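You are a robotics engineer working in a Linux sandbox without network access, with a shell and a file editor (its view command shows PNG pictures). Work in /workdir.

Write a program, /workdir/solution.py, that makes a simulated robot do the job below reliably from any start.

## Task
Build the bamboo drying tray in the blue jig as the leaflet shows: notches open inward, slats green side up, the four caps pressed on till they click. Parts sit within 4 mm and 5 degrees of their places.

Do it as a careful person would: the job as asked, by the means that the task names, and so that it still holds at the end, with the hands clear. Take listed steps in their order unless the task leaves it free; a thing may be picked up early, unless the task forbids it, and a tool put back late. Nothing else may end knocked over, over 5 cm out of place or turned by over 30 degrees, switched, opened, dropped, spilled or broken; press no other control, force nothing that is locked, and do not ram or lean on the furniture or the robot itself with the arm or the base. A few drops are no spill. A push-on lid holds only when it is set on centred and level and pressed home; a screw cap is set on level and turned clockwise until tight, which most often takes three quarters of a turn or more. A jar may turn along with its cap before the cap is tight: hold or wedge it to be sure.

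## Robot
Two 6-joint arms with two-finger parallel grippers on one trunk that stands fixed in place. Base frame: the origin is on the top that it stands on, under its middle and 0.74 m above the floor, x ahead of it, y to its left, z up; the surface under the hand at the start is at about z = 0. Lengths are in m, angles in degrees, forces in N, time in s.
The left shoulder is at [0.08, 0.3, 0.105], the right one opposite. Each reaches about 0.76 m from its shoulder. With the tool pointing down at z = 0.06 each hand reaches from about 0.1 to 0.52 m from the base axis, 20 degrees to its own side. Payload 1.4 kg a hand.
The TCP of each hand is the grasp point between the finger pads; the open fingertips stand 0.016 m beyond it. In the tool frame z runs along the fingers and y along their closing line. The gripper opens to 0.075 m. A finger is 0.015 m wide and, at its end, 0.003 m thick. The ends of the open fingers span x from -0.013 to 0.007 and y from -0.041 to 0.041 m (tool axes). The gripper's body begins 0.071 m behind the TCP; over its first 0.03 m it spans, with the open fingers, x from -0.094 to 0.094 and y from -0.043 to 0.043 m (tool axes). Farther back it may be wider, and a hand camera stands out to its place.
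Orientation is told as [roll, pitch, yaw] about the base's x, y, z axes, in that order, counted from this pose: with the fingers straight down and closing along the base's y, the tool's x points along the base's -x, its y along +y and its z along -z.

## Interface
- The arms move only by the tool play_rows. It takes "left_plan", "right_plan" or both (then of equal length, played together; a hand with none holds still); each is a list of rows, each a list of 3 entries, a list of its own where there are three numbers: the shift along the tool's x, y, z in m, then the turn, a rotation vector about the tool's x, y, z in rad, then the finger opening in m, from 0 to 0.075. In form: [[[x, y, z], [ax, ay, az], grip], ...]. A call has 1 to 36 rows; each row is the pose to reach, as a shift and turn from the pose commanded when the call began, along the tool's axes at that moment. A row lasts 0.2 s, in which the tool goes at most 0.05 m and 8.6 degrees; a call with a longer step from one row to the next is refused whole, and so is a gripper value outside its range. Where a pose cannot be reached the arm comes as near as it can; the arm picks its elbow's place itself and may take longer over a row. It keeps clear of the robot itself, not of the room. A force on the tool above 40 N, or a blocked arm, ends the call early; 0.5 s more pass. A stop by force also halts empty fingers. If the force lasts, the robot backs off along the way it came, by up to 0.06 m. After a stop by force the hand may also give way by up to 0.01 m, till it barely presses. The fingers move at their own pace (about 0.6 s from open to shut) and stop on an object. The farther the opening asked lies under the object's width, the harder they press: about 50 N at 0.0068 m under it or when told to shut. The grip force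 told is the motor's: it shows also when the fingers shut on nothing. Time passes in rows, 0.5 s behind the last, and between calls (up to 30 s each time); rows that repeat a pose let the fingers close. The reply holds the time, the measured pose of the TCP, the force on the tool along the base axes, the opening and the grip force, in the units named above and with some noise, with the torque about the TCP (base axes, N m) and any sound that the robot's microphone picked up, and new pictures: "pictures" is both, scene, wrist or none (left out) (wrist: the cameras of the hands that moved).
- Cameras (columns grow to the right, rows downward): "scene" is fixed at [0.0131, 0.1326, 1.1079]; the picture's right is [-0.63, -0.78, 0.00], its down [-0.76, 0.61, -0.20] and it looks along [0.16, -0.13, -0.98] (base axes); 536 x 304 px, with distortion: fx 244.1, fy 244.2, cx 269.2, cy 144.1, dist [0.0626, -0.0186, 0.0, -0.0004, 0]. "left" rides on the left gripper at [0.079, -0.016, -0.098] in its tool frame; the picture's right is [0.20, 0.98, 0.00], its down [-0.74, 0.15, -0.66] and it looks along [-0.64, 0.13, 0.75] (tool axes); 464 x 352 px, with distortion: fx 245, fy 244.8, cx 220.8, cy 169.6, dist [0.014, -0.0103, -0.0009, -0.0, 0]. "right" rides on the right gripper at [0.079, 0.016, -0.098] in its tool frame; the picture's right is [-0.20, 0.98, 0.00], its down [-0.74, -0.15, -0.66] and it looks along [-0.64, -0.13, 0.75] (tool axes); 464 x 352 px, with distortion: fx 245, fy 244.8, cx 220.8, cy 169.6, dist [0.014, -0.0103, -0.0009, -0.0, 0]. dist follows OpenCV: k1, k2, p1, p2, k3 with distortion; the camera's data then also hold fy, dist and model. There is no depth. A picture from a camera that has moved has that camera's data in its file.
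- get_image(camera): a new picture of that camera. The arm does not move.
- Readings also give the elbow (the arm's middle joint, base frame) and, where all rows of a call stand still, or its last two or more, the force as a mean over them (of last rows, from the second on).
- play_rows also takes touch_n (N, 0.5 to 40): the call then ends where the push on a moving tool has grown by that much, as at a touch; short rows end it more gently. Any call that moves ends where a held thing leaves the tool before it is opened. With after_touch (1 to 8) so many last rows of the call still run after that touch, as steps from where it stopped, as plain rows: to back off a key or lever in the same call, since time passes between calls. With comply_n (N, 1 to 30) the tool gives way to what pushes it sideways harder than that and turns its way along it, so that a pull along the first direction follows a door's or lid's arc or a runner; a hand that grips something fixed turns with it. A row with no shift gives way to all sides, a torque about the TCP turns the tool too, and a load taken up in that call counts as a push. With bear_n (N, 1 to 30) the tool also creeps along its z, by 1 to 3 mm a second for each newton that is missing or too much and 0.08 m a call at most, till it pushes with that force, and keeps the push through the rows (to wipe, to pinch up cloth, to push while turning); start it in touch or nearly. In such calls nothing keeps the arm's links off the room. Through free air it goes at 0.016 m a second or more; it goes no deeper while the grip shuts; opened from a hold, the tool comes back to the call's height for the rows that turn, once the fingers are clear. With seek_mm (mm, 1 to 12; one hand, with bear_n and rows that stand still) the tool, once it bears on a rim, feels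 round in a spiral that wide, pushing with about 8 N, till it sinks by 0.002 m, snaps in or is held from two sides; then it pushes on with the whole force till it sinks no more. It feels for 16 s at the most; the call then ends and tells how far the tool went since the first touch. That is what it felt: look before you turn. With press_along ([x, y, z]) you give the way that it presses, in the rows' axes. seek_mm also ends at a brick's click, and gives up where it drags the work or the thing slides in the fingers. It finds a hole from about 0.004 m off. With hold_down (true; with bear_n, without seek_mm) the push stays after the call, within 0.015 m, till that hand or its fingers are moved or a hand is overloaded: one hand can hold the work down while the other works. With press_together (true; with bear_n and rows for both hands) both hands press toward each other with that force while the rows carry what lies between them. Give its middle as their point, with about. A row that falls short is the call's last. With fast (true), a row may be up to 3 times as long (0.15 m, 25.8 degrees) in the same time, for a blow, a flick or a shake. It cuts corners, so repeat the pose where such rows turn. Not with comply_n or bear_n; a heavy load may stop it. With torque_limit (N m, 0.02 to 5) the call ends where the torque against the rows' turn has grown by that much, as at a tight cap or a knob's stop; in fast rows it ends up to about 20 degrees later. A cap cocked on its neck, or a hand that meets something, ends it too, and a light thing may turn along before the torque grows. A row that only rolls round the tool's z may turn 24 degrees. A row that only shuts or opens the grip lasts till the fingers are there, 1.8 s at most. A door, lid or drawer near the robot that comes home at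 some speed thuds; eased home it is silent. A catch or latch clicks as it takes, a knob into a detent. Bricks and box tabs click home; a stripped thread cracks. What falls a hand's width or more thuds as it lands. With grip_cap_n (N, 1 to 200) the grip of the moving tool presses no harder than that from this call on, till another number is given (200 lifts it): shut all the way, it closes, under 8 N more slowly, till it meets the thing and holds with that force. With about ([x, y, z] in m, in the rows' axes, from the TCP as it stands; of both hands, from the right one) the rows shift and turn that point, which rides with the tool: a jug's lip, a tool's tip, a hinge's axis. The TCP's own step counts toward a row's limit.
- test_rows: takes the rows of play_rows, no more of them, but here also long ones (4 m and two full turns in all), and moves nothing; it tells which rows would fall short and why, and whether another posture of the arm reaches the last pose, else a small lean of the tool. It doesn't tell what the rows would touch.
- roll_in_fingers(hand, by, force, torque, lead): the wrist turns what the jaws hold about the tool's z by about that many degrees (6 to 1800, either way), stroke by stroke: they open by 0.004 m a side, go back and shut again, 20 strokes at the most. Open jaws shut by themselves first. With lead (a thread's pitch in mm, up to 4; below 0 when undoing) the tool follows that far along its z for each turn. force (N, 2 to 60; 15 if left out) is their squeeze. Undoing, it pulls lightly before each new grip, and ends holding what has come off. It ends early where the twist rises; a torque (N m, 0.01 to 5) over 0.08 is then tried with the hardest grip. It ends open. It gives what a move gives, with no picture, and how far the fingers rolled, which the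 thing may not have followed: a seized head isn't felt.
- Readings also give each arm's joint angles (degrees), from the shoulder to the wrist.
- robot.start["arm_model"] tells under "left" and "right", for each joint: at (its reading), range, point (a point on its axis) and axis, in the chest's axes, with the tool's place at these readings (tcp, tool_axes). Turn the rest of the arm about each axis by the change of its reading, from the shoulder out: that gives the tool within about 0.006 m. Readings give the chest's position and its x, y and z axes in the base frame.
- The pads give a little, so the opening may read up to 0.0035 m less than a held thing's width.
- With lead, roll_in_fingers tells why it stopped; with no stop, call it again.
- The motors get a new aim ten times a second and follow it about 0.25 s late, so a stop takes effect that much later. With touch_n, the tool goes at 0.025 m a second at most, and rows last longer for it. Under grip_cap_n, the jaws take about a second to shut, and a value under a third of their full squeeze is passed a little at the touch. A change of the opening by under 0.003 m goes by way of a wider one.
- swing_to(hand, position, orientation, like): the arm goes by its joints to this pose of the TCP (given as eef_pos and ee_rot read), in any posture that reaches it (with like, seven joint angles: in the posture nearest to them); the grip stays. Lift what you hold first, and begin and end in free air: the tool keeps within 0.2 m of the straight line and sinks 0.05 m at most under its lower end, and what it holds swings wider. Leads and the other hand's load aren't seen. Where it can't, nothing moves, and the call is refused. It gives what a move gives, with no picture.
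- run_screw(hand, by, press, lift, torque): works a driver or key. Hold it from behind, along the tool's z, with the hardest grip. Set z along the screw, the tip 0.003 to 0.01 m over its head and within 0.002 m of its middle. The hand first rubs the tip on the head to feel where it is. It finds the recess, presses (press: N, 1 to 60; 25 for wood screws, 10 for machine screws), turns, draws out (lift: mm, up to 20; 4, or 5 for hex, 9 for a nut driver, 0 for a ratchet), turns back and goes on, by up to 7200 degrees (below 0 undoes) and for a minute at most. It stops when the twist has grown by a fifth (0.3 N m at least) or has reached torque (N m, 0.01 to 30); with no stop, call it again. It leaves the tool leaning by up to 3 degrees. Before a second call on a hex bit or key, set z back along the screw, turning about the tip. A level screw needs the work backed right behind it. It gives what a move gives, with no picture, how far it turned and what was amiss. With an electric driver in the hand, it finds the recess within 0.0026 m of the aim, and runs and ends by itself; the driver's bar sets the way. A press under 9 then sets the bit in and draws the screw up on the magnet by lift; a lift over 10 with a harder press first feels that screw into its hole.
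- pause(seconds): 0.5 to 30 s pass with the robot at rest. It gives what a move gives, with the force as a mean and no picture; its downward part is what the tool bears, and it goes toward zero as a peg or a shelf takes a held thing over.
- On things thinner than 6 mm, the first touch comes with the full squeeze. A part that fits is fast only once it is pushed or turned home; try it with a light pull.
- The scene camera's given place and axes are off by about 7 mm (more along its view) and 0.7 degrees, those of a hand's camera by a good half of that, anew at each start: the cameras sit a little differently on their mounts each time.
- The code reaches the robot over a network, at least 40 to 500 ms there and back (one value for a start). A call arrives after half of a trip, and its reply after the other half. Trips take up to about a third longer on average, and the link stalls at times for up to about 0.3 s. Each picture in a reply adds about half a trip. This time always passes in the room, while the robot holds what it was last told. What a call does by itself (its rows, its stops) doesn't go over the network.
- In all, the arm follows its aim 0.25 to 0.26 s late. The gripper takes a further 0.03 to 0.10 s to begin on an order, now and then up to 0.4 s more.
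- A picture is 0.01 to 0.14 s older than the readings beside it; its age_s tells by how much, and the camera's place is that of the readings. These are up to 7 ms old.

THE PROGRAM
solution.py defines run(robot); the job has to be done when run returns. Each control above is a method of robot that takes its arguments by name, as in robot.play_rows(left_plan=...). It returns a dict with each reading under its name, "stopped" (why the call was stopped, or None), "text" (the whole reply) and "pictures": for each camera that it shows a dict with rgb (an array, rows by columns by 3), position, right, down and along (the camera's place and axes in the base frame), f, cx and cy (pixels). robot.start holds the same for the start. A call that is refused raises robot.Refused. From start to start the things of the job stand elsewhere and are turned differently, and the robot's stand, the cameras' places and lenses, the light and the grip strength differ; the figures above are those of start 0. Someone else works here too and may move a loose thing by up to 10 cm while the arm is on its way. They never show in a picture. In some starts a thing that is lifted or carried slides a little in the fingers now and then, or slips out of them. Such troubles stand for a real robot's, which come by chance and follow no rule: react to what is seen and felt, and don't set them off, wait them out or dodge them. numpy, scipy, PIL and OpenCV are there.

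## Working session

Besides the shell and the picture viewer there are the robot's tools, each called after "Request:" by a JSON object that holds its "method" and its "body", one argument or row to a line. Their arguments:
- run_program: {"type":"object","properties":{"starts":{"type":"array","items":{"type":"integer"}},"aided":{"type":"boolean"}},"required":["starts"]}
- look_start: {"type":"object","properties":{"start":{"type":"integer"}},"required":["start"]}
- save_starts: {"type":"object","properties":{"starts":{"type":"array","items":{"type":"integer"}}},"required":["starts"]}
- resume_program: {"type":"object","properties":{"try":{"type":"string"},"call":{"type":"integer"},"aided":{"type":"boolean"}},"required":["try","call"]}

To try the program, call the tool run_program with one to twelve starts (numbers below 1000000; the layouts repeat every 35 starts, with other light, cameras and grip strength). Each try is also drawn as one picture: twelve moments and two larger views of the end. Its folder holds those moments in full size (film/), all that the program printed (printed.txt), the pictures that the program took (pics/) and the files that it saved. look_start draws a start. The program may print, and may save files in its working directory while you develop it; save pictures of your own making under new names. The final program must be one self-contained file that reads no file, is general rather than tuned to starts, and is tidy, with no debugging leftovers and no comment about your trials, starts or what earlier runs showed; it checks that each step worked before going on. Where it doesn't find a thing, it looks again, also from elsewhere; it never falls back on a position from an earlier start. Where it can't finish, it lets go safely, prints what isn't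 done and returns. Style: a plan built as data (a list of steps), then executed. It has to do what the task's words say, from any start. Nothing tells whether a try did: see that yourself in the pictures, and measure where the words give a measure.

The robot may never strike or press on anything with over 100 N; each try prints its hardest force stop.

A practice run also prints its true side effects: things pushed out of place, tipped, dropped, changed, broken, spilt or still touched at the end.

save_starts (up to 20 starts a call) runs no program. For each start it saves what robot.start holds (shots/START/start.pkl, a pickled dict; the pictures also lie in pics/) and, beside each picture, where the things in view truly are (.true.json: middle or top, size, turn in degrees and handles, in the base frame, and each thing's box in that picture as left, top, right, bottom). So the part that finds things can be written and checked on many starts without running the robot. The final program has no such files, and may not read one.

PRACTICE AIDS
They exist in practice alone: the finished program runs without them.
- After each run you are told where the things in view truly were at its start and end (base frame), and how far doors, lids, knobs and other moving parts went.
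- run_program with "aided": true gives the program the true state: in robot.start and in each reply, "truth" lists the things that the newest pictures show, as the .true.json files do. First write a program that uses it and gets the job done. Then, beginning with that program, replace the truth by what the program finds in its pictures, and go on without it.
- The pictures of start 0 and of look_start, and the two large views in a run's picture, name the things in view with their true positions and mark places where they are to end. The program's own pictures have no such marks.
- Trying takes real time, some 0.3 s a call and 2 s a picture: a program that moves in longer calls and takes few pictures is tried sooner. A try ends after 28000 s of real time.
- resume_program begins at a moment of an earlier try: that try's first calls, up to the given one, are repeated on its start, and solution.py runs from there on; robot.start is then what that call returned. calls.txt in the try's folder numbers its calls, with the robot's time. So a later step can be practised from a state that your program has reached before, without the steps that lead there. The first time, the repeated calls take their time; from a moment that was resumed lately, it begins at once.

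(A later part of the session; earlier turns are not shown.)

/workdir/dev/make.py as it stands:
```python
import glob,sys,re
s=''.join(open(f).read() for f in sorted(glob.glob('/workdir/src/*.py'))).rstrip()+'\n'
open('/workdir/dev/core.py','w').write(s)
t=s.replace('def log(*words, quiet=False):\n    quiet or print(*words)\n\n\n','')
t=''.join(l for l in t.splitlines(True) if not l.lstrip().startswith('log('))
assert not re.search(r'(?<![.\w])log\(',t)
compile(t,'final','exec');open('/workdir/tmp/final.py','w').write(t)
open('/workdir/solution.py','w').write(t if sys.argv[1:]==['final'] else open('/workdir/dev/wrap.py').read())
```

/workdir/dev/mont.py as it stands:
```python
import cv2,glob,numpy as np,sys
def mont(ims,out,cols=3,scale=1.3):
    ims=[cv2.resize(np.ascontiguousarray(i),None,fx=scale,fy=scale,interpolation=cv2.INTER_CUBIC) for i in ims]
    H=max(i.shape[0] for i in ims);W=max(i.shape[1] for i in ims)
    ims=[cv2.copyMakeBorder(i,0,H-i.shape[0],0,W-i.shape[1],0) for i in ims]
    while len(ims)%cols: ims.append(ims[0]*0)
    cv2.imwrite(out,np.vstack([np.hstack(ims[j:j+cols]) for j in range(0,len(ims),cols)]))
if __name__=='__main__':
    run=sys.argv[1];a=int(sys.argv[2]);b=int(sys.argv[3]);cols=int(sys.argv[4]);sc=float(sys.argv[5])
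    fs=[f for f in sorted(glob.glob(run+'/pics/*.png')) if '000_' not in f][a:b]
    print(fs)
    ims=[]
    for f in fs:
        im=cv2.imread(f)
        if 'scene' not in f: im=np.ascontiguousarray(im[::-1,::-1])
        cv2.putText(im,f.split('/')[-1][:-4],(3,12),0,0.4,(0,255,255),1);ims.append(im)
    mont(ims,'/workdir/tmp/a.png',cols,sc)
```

View /workdir/runs/020_start111/film.png

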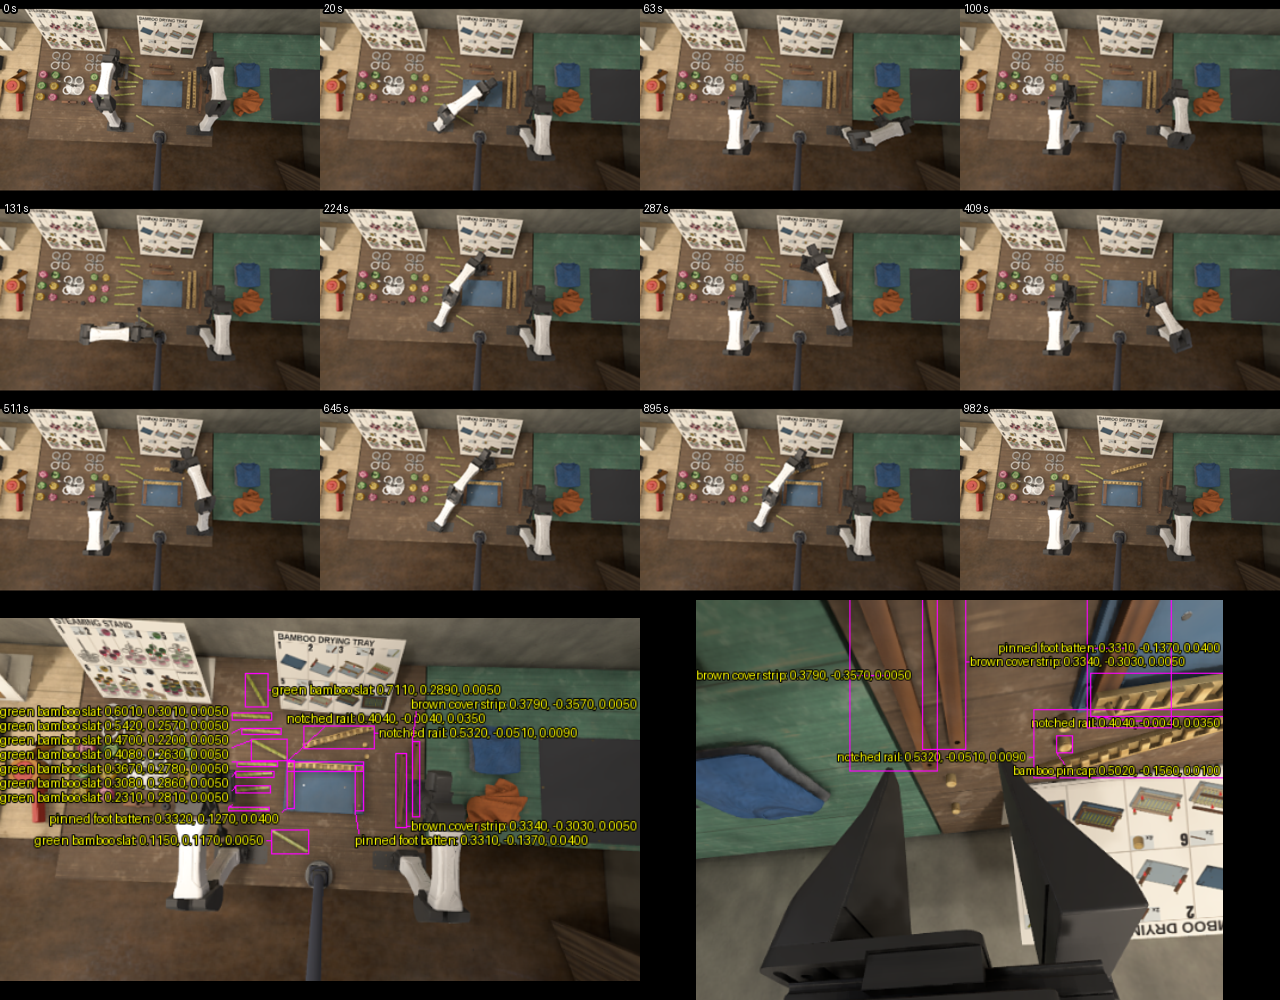

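```bash
cd /workdir; cmp solution.py tmp/final_020.py && echo same; wc -l solution.py; ls runs | tail -14; cat dev/ends.py
```

```text
same
2205 solution.py
019_start66
019_start69
020_start100
020_start101
020_start102
020_start103
020_start104
020_start105
020_start106
020_start107
020_start108
020_start109
020_start110
020_start111
"""ends.py RUN starts... : last film frame of each try, cropped round the jig"""
import sys,glob,cv2,numpy as np
from mont import mont
ims=[]
for d in sorted(glob.glob(f'/workdir/runs/{sys.argv[1]}_start*')):
    if sys.argv[2:] and d.split('start')[-1] not in sys.argv[2:]: continue
    im=cv2.imread(sorted(glob.glob(d+'/film/*.png'))[-1]);b,g,r=im.astype(int).transpose(2,0,1)
    m=((b-r>25)&(b>=g)).astype(np.uint8);m=cv2.morphologyEx(m,cv2.MORPH_CLOSE,np.ones((15,15)))
    gm=cv2.blur(((g-b>35)&(g>=r-8)).astype(np.float32),(45,45))*cv2.blur(m.astype(np.float32),(81,81))
    y,x=np.unravel_index(gm.argmax(),gm.shape);h=int(im.shape[0]*.24)
    c=cv2.getRectSubPix(im,(2*h,2*h),(float(x),float(y)));c=cv2.resize(c,(400,400),interpolation=cv2.INTER_CUBIC)
    cv2.putText(c,d.split('_')[-1],(3,14),0,0.5,(0,255,255),1);ims.append(c)
print(im.shape);mont(ims,'/workdir/tmp/a.png',4,1)
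```

```bash
cd /workdir; python3 dev/ends.py 020 100 101 102 103 104 105 2>&1 | tail -3; python3 -c "
from PIL import Image
print(Image.open('tmp/a.png').size)"
```

```text
(400, 640, 3)
(1600, 800)
```

```bash
cd /workdir; python3 dev/ends.py 020 2>&1 | tail -3; ls runs/020_start111; ls runs/020_start111/film; cat runs/020_start111/printed.txt
```

```text
(400, 640, 3)
calls.txt
film
film.png
pics
printed.txt
solution.py
00_0s.png
01_20s.png
02_63s.png
03_100s.png
04_131s.png
05_224s.png
06_287s.png
07_409s.png
08_511s.png
09_645s.png
10_895s.png
11_982s.png
While trying to fit the batten at x = +0.000, y = -0.132 of the jig: the right arm was stopped: stopped in row 19 (right hand): the force on the tool passed its limit at 40 N (the readings are from after the stop); the commanded pose is now the measured one
While trying to fit the rail at x = -0.072, y = +0.000 of the jig: the right arm was stopped: held back by something
While trying to fit the rail at x = -0.072, y = +0.000 of the jig: the right arm was stopped: stopped in row 11 (right hand): the force on the tool passed its limit at 40 N (the readings are from after the stop); the commanded pose is now the measured one
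While trying to fit the rail at x = -0.072, y = +0.000 of the jig: the right arm was stopped: held back by something
While trying to fit the rail at x = -0.072, y = +0.000 of the jig: the right arm was stopped: stopped in row 11 (right hand): the force on the tool passed its limit at 40 N (the readings are from after the stop); the commanded pose is now the measured one
While trying to fit the rail at x = -0.072, y = +0.000 of the jig: the right arm was stopped: held back by something
While trying to fit the rail at x = -0.072, y = +0.000 of the jig: the right arm was stopped: held back by something
While trying to fit the rail at x = -0.072, y = +0.000 of the jig: the right arm was stopped: stopped in row 8 (right hand): the force on the tool passed its limit at 40 N (the readings are from after the stop); the commanded pose is now the measured one
While trying to fit the rail at x = -0.072, y = +0.000 of the jig: the right arm was stopped: held back by something
While trying to fit the rail at x = -0.072, y = +0.000 of the jig: the right arm was stopped: held back by something
While trying to fit the rail at x = -0.072, y = +0.000 of the jig: the right arm was stopped: held back by something
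While trying to fit the rail at x = -0.072, y = +0.000 of the jig: the right arm was stopped: stopped in row 5 (right hand): the force on the tool passed its limit at 40 N (the readings are from after the stop); the commanded pose is now the measured one
While trying to fit the rail at x = -0.072, y = +0.000 of the jig: the right arm was stopped: stopped in row 7 (right hand): the force on the tool passed its limit at 40 N (the readings are from after the stop); the commanded pose is now the measured one
While trying to fit the rail at x = -0.072, y = +0.000 of the jig: the right arm was stopped: held back by something
While trying to fit the rail at x = -0.072, y = +0.000 of the jig: the right arm was stopped: held back by something
While trying to fit the rail at x = -0.072, y = +0.000 of the jig: the right arm was stopped: held back by something
While trying to fit the rail at x = -0.072, y = +0.000 of the jig: the right arm was stopped: stopped in row 5 (right hand): the force on the tool passed its limit at 40 N (the readings are from after the stop); the commanded pose is now the measured one
While trying to fit the rail at x = -0.072, y = +0.000 of the jig: the right arm was stopped: stopped in row 6 (right hand): the force on the tool passed its limit at 40 N (the readings are from after the stop); the commanded pose is now the measured one
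While trying to fit the rail at x = -0.072, y = +0.000 of the jig: the right arm was stopped: held back by something
While trying to fit the rail at x = -0.072, y = +0.000 of the jig: the right arm was stopped: stopped in row 7 (right hand): the force on the tool passed its limit at 40 N (the readings are from after the stop); the commanded pose is now the measured one
While trying to fit the rail at x = -0.072, y = +0.000 of the jig: the right arm was stopped: held back by something
Not done: fit the rail at x = -0.072, y = +0.000 of the jig
Not done: check the rails
Not done: fit the slat at x = +0.000, y = -0.108 of the jig
Not done: fit the slat at x = +0.000, y = -0.081 of the jig
Not done: fit the slat at x = +0.000, y = -0.054 of the jig
Not done: fit the slat at x = +0.000, y = -0.027 of the jig
Not done: fit the slat at x = +0.000, y = +0.000 of the jig
Not done: fit the slat at x = +0.000, y = +0.027 of the jig
Not done: fit the slat at x = +0.000, y = +0.054 of the jig
Not done: fit the slat at x = +0.000, y = +0.081 of the jig
Not done: fit the slat at x = +0.000, y = +0.108 of the jig
Not done: check the slats
Not done: fit the strip at x = +0.072, y = +0.000 of the jig
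Not done: fit the strip at x = -0.072, y = +0.000 of the jig
Not done: check the strips
Not done: fit the cap at x = +0.072, y = -0.132 of the jig
Not done: fit the cap at x = -0.072, y = -0.132 of the jig
Not done: fit the cap at x = +0.072, y = +0.132 of the jig
Not done: fit the cap at x = -0.072, y = +0.132 of the jig
```

View /workdir/tmp/a.png

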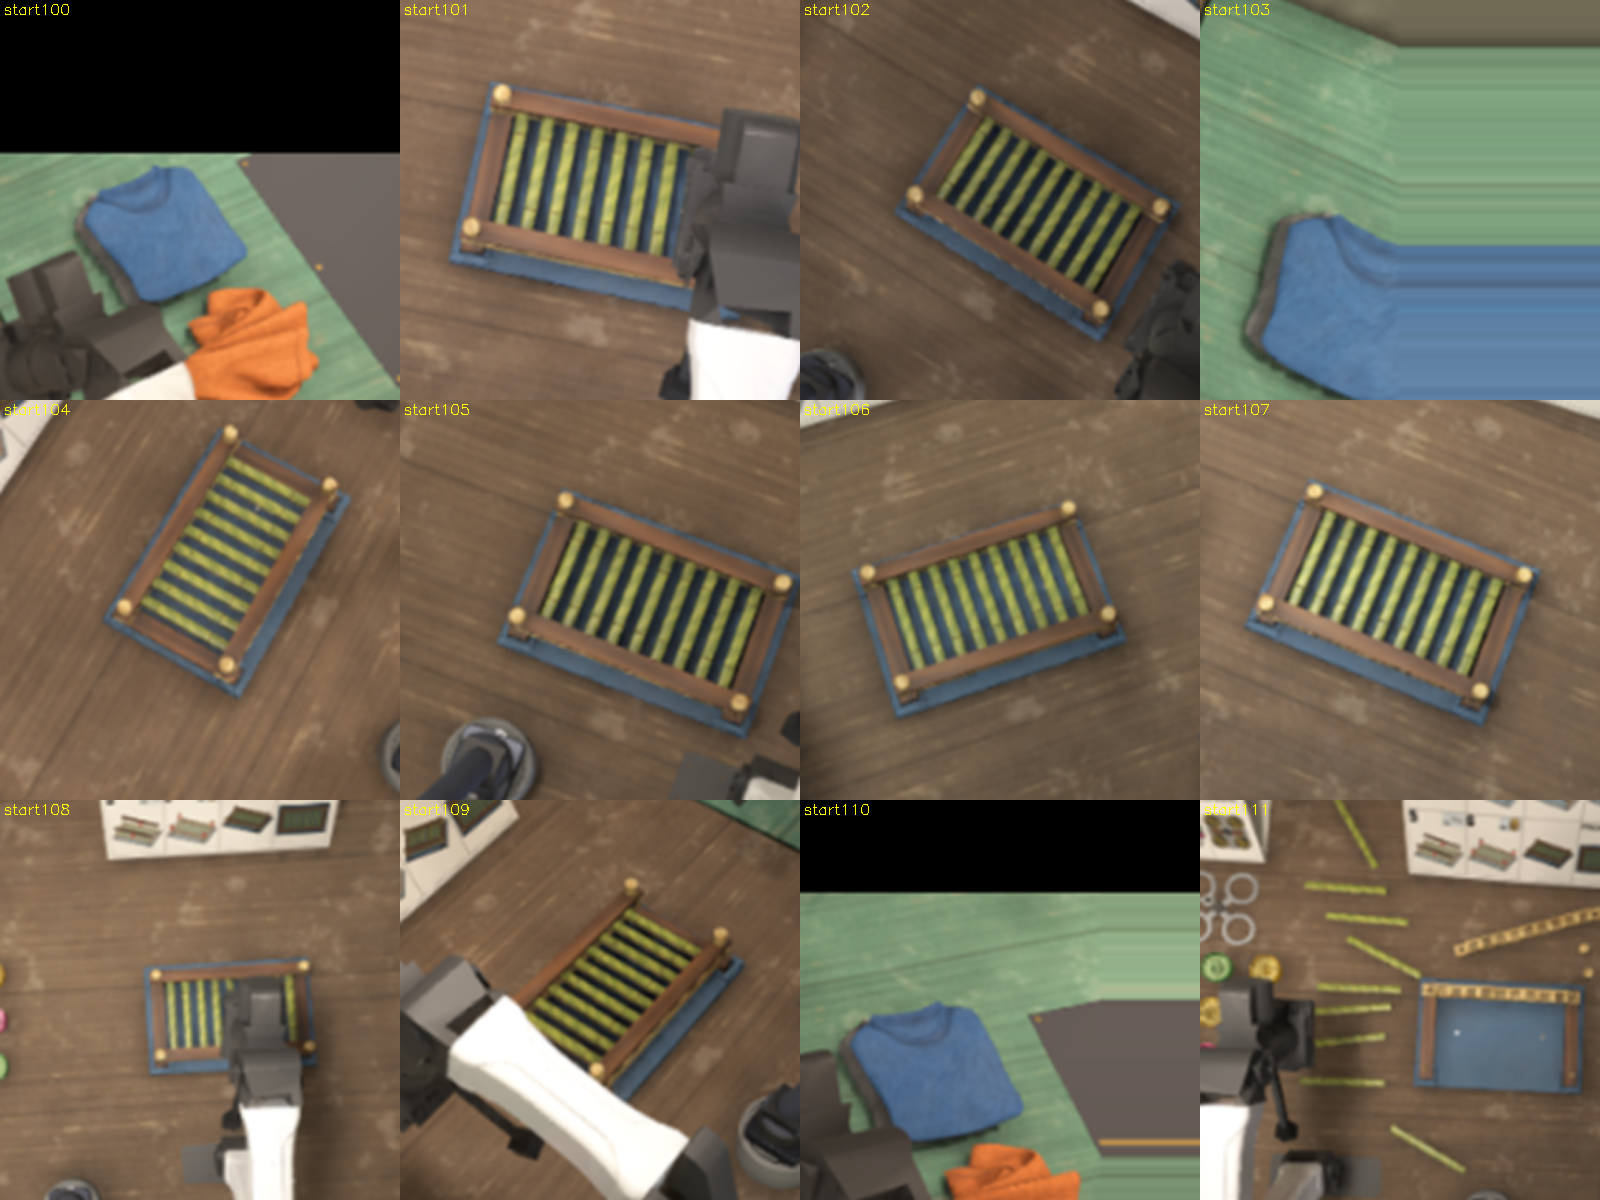

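```bash
cd /workdir; python3 -c "
from PIL import Image
print(Image.open('runs/020_start100/film.png').size)"; sed -n 60,180p runs/020_start111/calls.txt | cut -c1-130 | grep -n -i -E "stop" | head -20; sed -n 1,5p runs/020_start111/calls.txt | cut -c1-200; ls runs/020_start111/pics | wc -l; cat dev/harness.py
```

```text
(1280, 1000)
1 4.7 s play_rows
2 9.6 s play_rows
3 9.9 s get_image
4 13.2 s get_image
5 20.4 s play_rows
220
"""dev harness: logs to log.txt, records calls, checkpoints before each step, resumes from them"""
import kin,core,shutil,pickle,glob,time,os,traceback,json
import numpy as np
def save(job,R,fn,core=core):
    ids={id(f):(k,i) for k,fs in core.FORMS.items() for i,f in enumerate(fs)};ids[id(R)]='R'
    shots,job.jig_shots=job.jig_shots,[]
    class P(pickle.Pickler):
        def persistent_id(s,o): return ids.get(id(o))
    P(open(fn,'wb')).dump(job);job.jig_shots=shots
def restore(R,fn,core=core):
    class U(pickle.Unpickler):
        def persistent_load(s,i): return R if i=='R' else core.FORMS[i[0]][i[1]]
    return U(open(fn,'rb')).load()
class Rec(kin.Rec):
    t=0;t0=time.time();limit=4600
    def __getattr__(s,name):
        g=kin.Rec.__getattr__(s,name)
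        def h(**k):
            if time.time()-s.t0>s.limit: raise Exception('real time limit')
            if s.f.tell()>30e6: s.f=open(f'log{s.n:04d}.pkl','wb')
            r=g(**k);s.t=r.get('time_s',s.t);return r
        return h
def run(robot):
    cfg=json.load(open('/workdir/dev/cfg.json')) if os.path.exists('/workdir/dev/cfg.json') else {}
    shutil.copy('/workdir/dev/core.py','core_used.py');R=Rec(robot);R.limit=cfg.get('limit',4600);f=open('log.txt','w');t0=time.time()
    def log(*w,quiet=False): quiet or print(f'{R.n:4d} {R.t:6.0f} {time.time()-t0:5.0f}|',*w,file=f,flush=True)
    def both(*w): log('PRINT',*w);print(*w)
    core.log=log;core.print=both;co=core.Job.carry_out
    def carry_out(job,step):
        k=core.make_plan().index(step)
        if k in cfg.get('skip',[]): return True
        if k>=cfg.get('until',99): return False
        save(job,R,f'ckpt_{k:02d}_call{R.n}_t{R.t:.1f}.pkl');log('STEP',k,step);return co(job,step)
    core.Job.carry_out=carry_out
    try:
        job=None
        if R.start['time_s']>0:
            fn=glob.glob('/workdir/runs/'+cfg['ckpt'])[0];b=os.path.basename(fn).split('_')
            R.n=int(b[2][4:]);R.t=R.start['time_s'];job=restore(R,fn);log('resumed',fn)
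        if cfg.get('hook'): __import__(cfg['hook']).install(core,R,cfg)
        if job: job.run(core.make_plan()[int(b[1]):])
        else: core.run(R)
    except Exception: log(traceback.format_exc());print(traceback.format_exc()[-200:])
    log('END');print('END calls',R.n,'sim',R.t,'real',round(time.time()-t0),'cpu',round(time.process_time()))
```

View /workdir/runs/020_start111/film/06_287s.png

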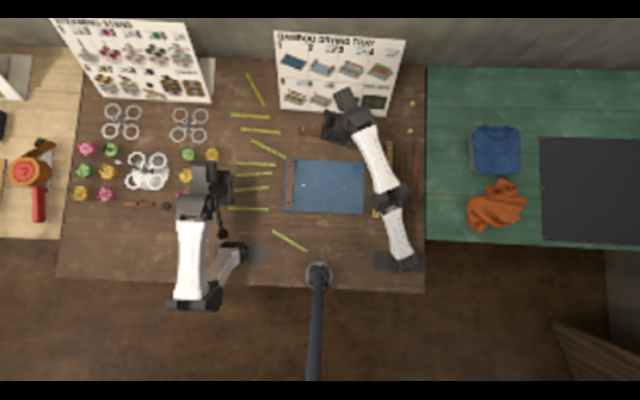

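```bash
cd /workdir; python3 dev/make.py; echo '{"until":6,"limit":420}' > dev/cfg.json; cat solution.py; cat src/e_chart.py
```

```text
import os;os.environ['OPENBLAS_NUM_THREADS']='1'
import sys; sys.path.insert(0,'/workdir/dev')
import harness
def run(robot): harness.run(robot)
# ---------------------------------------------------------------- the table seen from above

CELL, CHART_HEIGHT = 2 * MM, 0.011
CORNER, CELLS = np.array([-0.46, -0.64]), (480, 720)
GRID = np.dstack([*(np.indices(CELLS) * CELL + CORNER[:, None, None]), np.full(CELLS, CHART_HEIGHT)])


def cells_of(points):
    index = np.rint((points[..., :2] - CORNER) / CELL).astype(int)
    return index[..., 0].clip(0, CELLS[0] - 1), index[..., 1].clip(0, CELLS[1] - 1)


def cover(image, points, value):
    """Fills the outline of these points, as seen from above."""
    corners = np.rint((points[:, :2] - CORNER)[:, ::-1] / CELL * 16).astype(np.int32)
    cv2.fillConvexPoly(image, cv2.convexHull(corners), value, shift=4)


def grown(image, by):
    return cv2.dilate(image, cv2.getStructuringElement(cv2.MORPH_ELLIPSE, (2 * round(by / CELL) + 1,) * 2))


def sharpness(picture, clear, cameras, points):
    """Pixels per millimetre with which a camera at these poses sees table points; zero where it does not."""
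    local = (points - cameras[..., None, :3, 3]) @ cameras[..., :3, :3]
    pixels = picture.pixels(local)
    u, v = np.moveaxis(np.clip(pixels, 0, picture.size - 1).astype(int), -1, 0)
    seen = (local[..., 2] > 0.02) & (pixels > 2).all(-1) & (pixels < picture.size - 3).all(-1) & clear[v, u]
    return seen * picture.focal[0] * MM * cameras[..., None, 2, 3] / (local ** 2).sum(-1), pixels


def past_fingers(picture, bodies):
    """The pixels of a hand's picture that show the room rather than the hand."""
    pixels = np.mgrid[0:picture.size[1]:4, 0:picture.size[0]:4][::-1].reshape(2, -1).T + 1.5
    hand = (picture.cast(bodies, picture.rays(pixels))[3] >= 0) | (pixels[:, 1] > picture.centre[1] + 95)
    hand = cv2.dilate(hand.reshape(-(-picture.size[1] // 4), -1).astype(np.uint8), np.ones((3, 3)))
    return cv2.resize(hand, picture.size, interpolation=cv2.INTER_NEAREST) == 0


def past_robot(picture, arms, own=None):
    """The pixels that the trunk and the arms do not hide; of the camera's own arm, the upper arm counts."""
    hidden = np.zeros(picture.size[::-1], np.uint8)
    for arm in arms:
        tool, points, _ = forward(arm.side, arm.q)
        chain = np.vstack([points[0] * [1, 1, 0], points[1:5], apply(tool, [[-0.03, 0, -0.06], [0.07, 0, -0.1]])])
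        for chain, radius in ((chain[:3], 0.05), (chain[2:] if arm is not own else TRUNK, 0.07), (TRUNK, 0.055)):
            spots = picture.local(apply(arm.base_pose(), np.linspace(chain[:-1], chain[1:], 20).reshape(-1, 3)))
            spots = spots[spots[:, 2] > 0.4 * np.linalg.norm(spots, axis=1)]
            for pixel, depth in zip(picture.pixels(spots), spots[:, 2]):
                cv2.circle(hidden, pixel.astype(int), int(radius * picture.focal[0] / depth), 1, -1)
    return hidden == 0


class Chart:
    """The colours at some height over the table, cell by cell, each from the picture that shows it best."""

    def __init__(self, level=0.0):
        self.colour, self.sharp, self.level = np.zeros((*CELLS, 3), np.float32), np.zeros(CELLS, np.float32), level

    def add(self, picture, clear):
        sharp, pixels = sharpness(picture, clear, picture.pose, GRID.reshape(-1, 3) + self.level * UP)
        sharp = sharp.reshape(CELLS)
        colour = colours(picture.sample(pixels.reshape(*CELLS, 2))) - PAINT[TABLE] - picture.tint
        near = (sharp > 0.15) & (np.abs(GRID[..., :2]) < [0.3, 0.45]).all(-1)
        for width in (0.25, 0.12):
            table = near & (np.abs(colour[..., 1:]).max(-1) < width)
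            if table.sum() > 500:
                colour -= np.median(colour[table], 0)
        table = ((sharp > 0) & (np.abs(colour[..., 1:]).max(-1) < 0.09)).astype(np.float32)
        light, share = (cv2.blur(a, (41, 41)) for a in (table * colour[..., 0], table))
        colour[..., 0] -= light / (share + 0.02)
        better = sharp > np.maximum(self.sharp, 0.1)
        self.colour[better], self.sharp[better] = colour[better], sharp[better]

    def likeness(self, paint):
        """From 0 to 1: how much more a cell looks like this paint than like the table or any other."""
        like = {p: (1 + unlike(self.colour, PAINT[p] - PAINT[TABLE], 0.6 * (p != TABLE)) ** 2 / 3) ** -3
                for p in (TABLE, BLUE, BROWN, WOOD, GREEN)}
        return (like[paint] / (sum(like.values()) + 0.002) * (self.sharp > 0)).astype(np.float32)

    def bare(self):
        """Where there is nothing but table, also close by."""
        plain = (self.sharp > 0) & (np.abs(self.colour + [0.1, 0, 0]) < [0.37, 0.09, 0.14]).all(-1)
        return grown(cv2.medianBlur((~plain).astype(np.uint8), 5), 4 * MM) == 0

    def foreign(self):
        """A guess at the height of the pale things that are no part of the job: steep from their rims inward."""
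        light, red, yellow = np.moveaxis(self.colour, -1, 0)
        pale = (self.sharp > 0) & (light > 0.35) & (yellow < -0.12) & (red > -0.28)
        pale &= (np.abs(GRID[..., :2]) > [0.2, 0.3]).any(-1) & (GRID[..., 0] > -0.2)
        pale = (cv2.blur(pale.astype(np.float32), (9, 9)) > 0.4).astype(np.uint8)
        for outline in cv2.findContours(grown(pale, 0.02), cv2.RETR_EXTERNAL, cv2.CHAIN_APPROX_SIMPLE)[0]:
            cv2.drawContours(pale, [outline], 0, 1, -1)
        depth = cv2.distanceTransform(pale, cv2.DIST_L2, 3) * CELL - 0.02
        return np.where(depth > 0, np.minimum(0.03 + 3 * depth, 0.3), 0).astype(np.float32)

    def find(self, form, known=(), centre=(0, 0), radius=1.0):
        """Places round this point that look like a part of this form, the likeliest first."""
        like, unseen = self.likeness(form.paint), (self.sharp == 0).astype(np.float32)
        for part in known:
            outline = apply(part.pose, part.form.corners(3 * MM))
            under = part.pose[2, 3] < self.level or part.kind == "jig"
            if part.form.paint == form.paint or not under:
                cover(like, outline, 0.0)
                cover(unseen, outline, float(under))
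        layers = like, like + 0.45 * unseen
        length, width = np.rint(form.size[:2] / CELL).astype(int)
        best, yaws = np.zeros(CELLS, np.float32), np.zeros(CELLS)
        middle, side = ((centre - CORNER) / CELL)[::-1], int(min(2 * radius / CELL + length, 900))
        for yaw in range(0, 180, 180 if form.round else 30 if length < 20 else 3 if length < 100 else 2):
            M = cv2.getRotationMatrix2D(middle, -yaw, 1)
            M[:, 2] += side / 2 - middle
            score = fill_score(*(cv2.warpAffine(layer, M, (side, side)) for layer in layers), length, width)
            score = cv2.warpAffine(score, M, CELLS[::-1], flags=cv2.INTER_LINEAR | cv2.WARP_INVERSE_MAP)
            yaws[score > best] = yaw * DEG
            best = np.maximum(best, score)
        found = []
        while len(found) < 20 and best.max() > 0.25:
            cell = np.unravel_index(best.argmax(), CELLS)
            found.append(flat(*GRID[cell][:2], yaws[cell]))
            cover(best, apply(found[-1], form.corners() * [1.6, 2, 1]), 0.0)
        return found


def fill_score(like, hopeful, length, width):
    """How well a bar along the rows is filled in all its thirds, and not its surroundings."""
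    def around(image, rows, columns, axis, distance):
        mean = cv2.blur(image, (max(columns, 1) | 1, max(rows, 1) | 1))
        return np.roll(mean, distance, axis), mean, np.roll(mean, -distance, axis)

    thirds = around(hopeful, length // 3 - 1, width - 2, 0, length // 3)
    left, _, right = around(like, length, 3, 1, width // 2 + 4)
    front, _, back = around(like, 5, width - 2, 0, length // 2 + 5)
    inside = np.minimum(np.minimum.reduce(thirds) * 0.5 + sum(thirds) / 6, 2 * cv2.blur(like, (width | 1, length | 1)))
    return inside - 0.4 * (left + right) - 0.35 * (front + back)
```

Request:
{"method": "run_program", "body": {
  "starts": [111]
}}

```text
start 111: the program ran to its end; ended at 310 s after 57 calls; force stops 1, the hardest at 40 N; side effects: none; picture: runs/021_start111/film.png
truly, at the start (base frame, m): pinned foot batten middle [0.492, -0.003, 0.028], turned 1.0 degrees; notched rail middle [0.365, -0.21, 0.009], turned -1.0 degrees; brown cover strip middle [0.334, -0.303, 0.005], turned -3.0 degrees; pinned foot batten middle [0.543, 0.017, 0.028], turned -4.0 degrees; notched rail middle [0.376, -0.253, 0.009], turned 0.0 degrees; brown cover strip middle [0.379, -0.357, 0.005], turned -1.0 degrees; green bamboo slat middle [0.231, 0.281, 0.005], turned 1.0 degrees; green bamboo slat middle [0.308, 0.286, 0.005], turned 9.0 degrees; green bamboo slat middle [0.115, 0.117, 0.005], turned 153.0 degrees; green bamboo slat middle [0.367, 0.278, 0.005], turned -173.0 degrees; green bamboo slat middle [0.408, 0.263, 0.005], turned 1.0 degrees; green bamboo slat middle [0.47, 0.22, 0.005], turned 155.0 degrees; green bamboo slat middle [0.711, 0.289, 0.005], turned 122.0 degrees; green bamboo slat middle [0.542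, 0.257, 0.005], turned -2.0 degrees; green bamboo slat middle [0.601, 0.301, 0.005], turned -1.0 degrees; bamboo pin cap middle [0.502, -0.156, 0.01], turned 34.0 degrees
truly, at the end (base frame, m): pinned foot batten middle [0.33, 0.126, 0.04], turned 90.0 degrees; notched rail middle [0.365, -0.21, 0.009], turned -1.0 degrees; brown cover strip middle [0.334, -0.303, 0.005], turned -3.0 degrees; pinned foot batten middle [0.543, 0.017, 0.028], turned -4.0 degrees; notched rail middle [0.376, -0.253, 0.009], turned 0.0 degrees; brown cover strip middle [0.379, -0.357, 0.005], turned -1.0 degrees; green bamboo slat middle [0.231, 0.281, 0.005], turned 1.0 degrees; green bamboo slat middle [0.308, 0.286, 0.005], turned 9.0 degrees; green bamboo slat middle [0.115, 0.117, 0.005], turned 153.0 degrees; green bamboo slat middle [0.367, 0.278, 0.005], turned -173.0 degrees; green bamboo slat middle [0.408, 0.263, 0.005], turned 1.0 degrees; green bamboo slat middle [0.47, 0.22, 0.005], turned 155.0 degrees; green bamboo slat middle [0.711, 0.289, 0.005], turned 122.0 degrees; green bamboo slat middle [0.542, 0.257, 0.005], turned -2.0 degrees; green bamboo slat middle [0.601, 0.301, 0.005], turned -1.0 degrees; bamboo pin cap middle [0.502, -0.156, 0.01], turned 34.0 degrees
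While trying to fit the batten at x = +0.000, y = -0.132 of the jig: the right arm was stopped: stopped in row 19 (right hand): the force on the tool passed its limit at 40 N (the readings are from after the stop); the commanded pose is now the measured one
rkdir/dev/harness.py", line 19, in h
    if time.time()-s.t0>s.limit: raise Exception('real time limit')
                                 ^^^^^^^^^^^^^^^^^^^^^^^^^^^^^^^^^^
Exception: real time limit

END calls 57 sim 310.3 real 425 cpu 27
```

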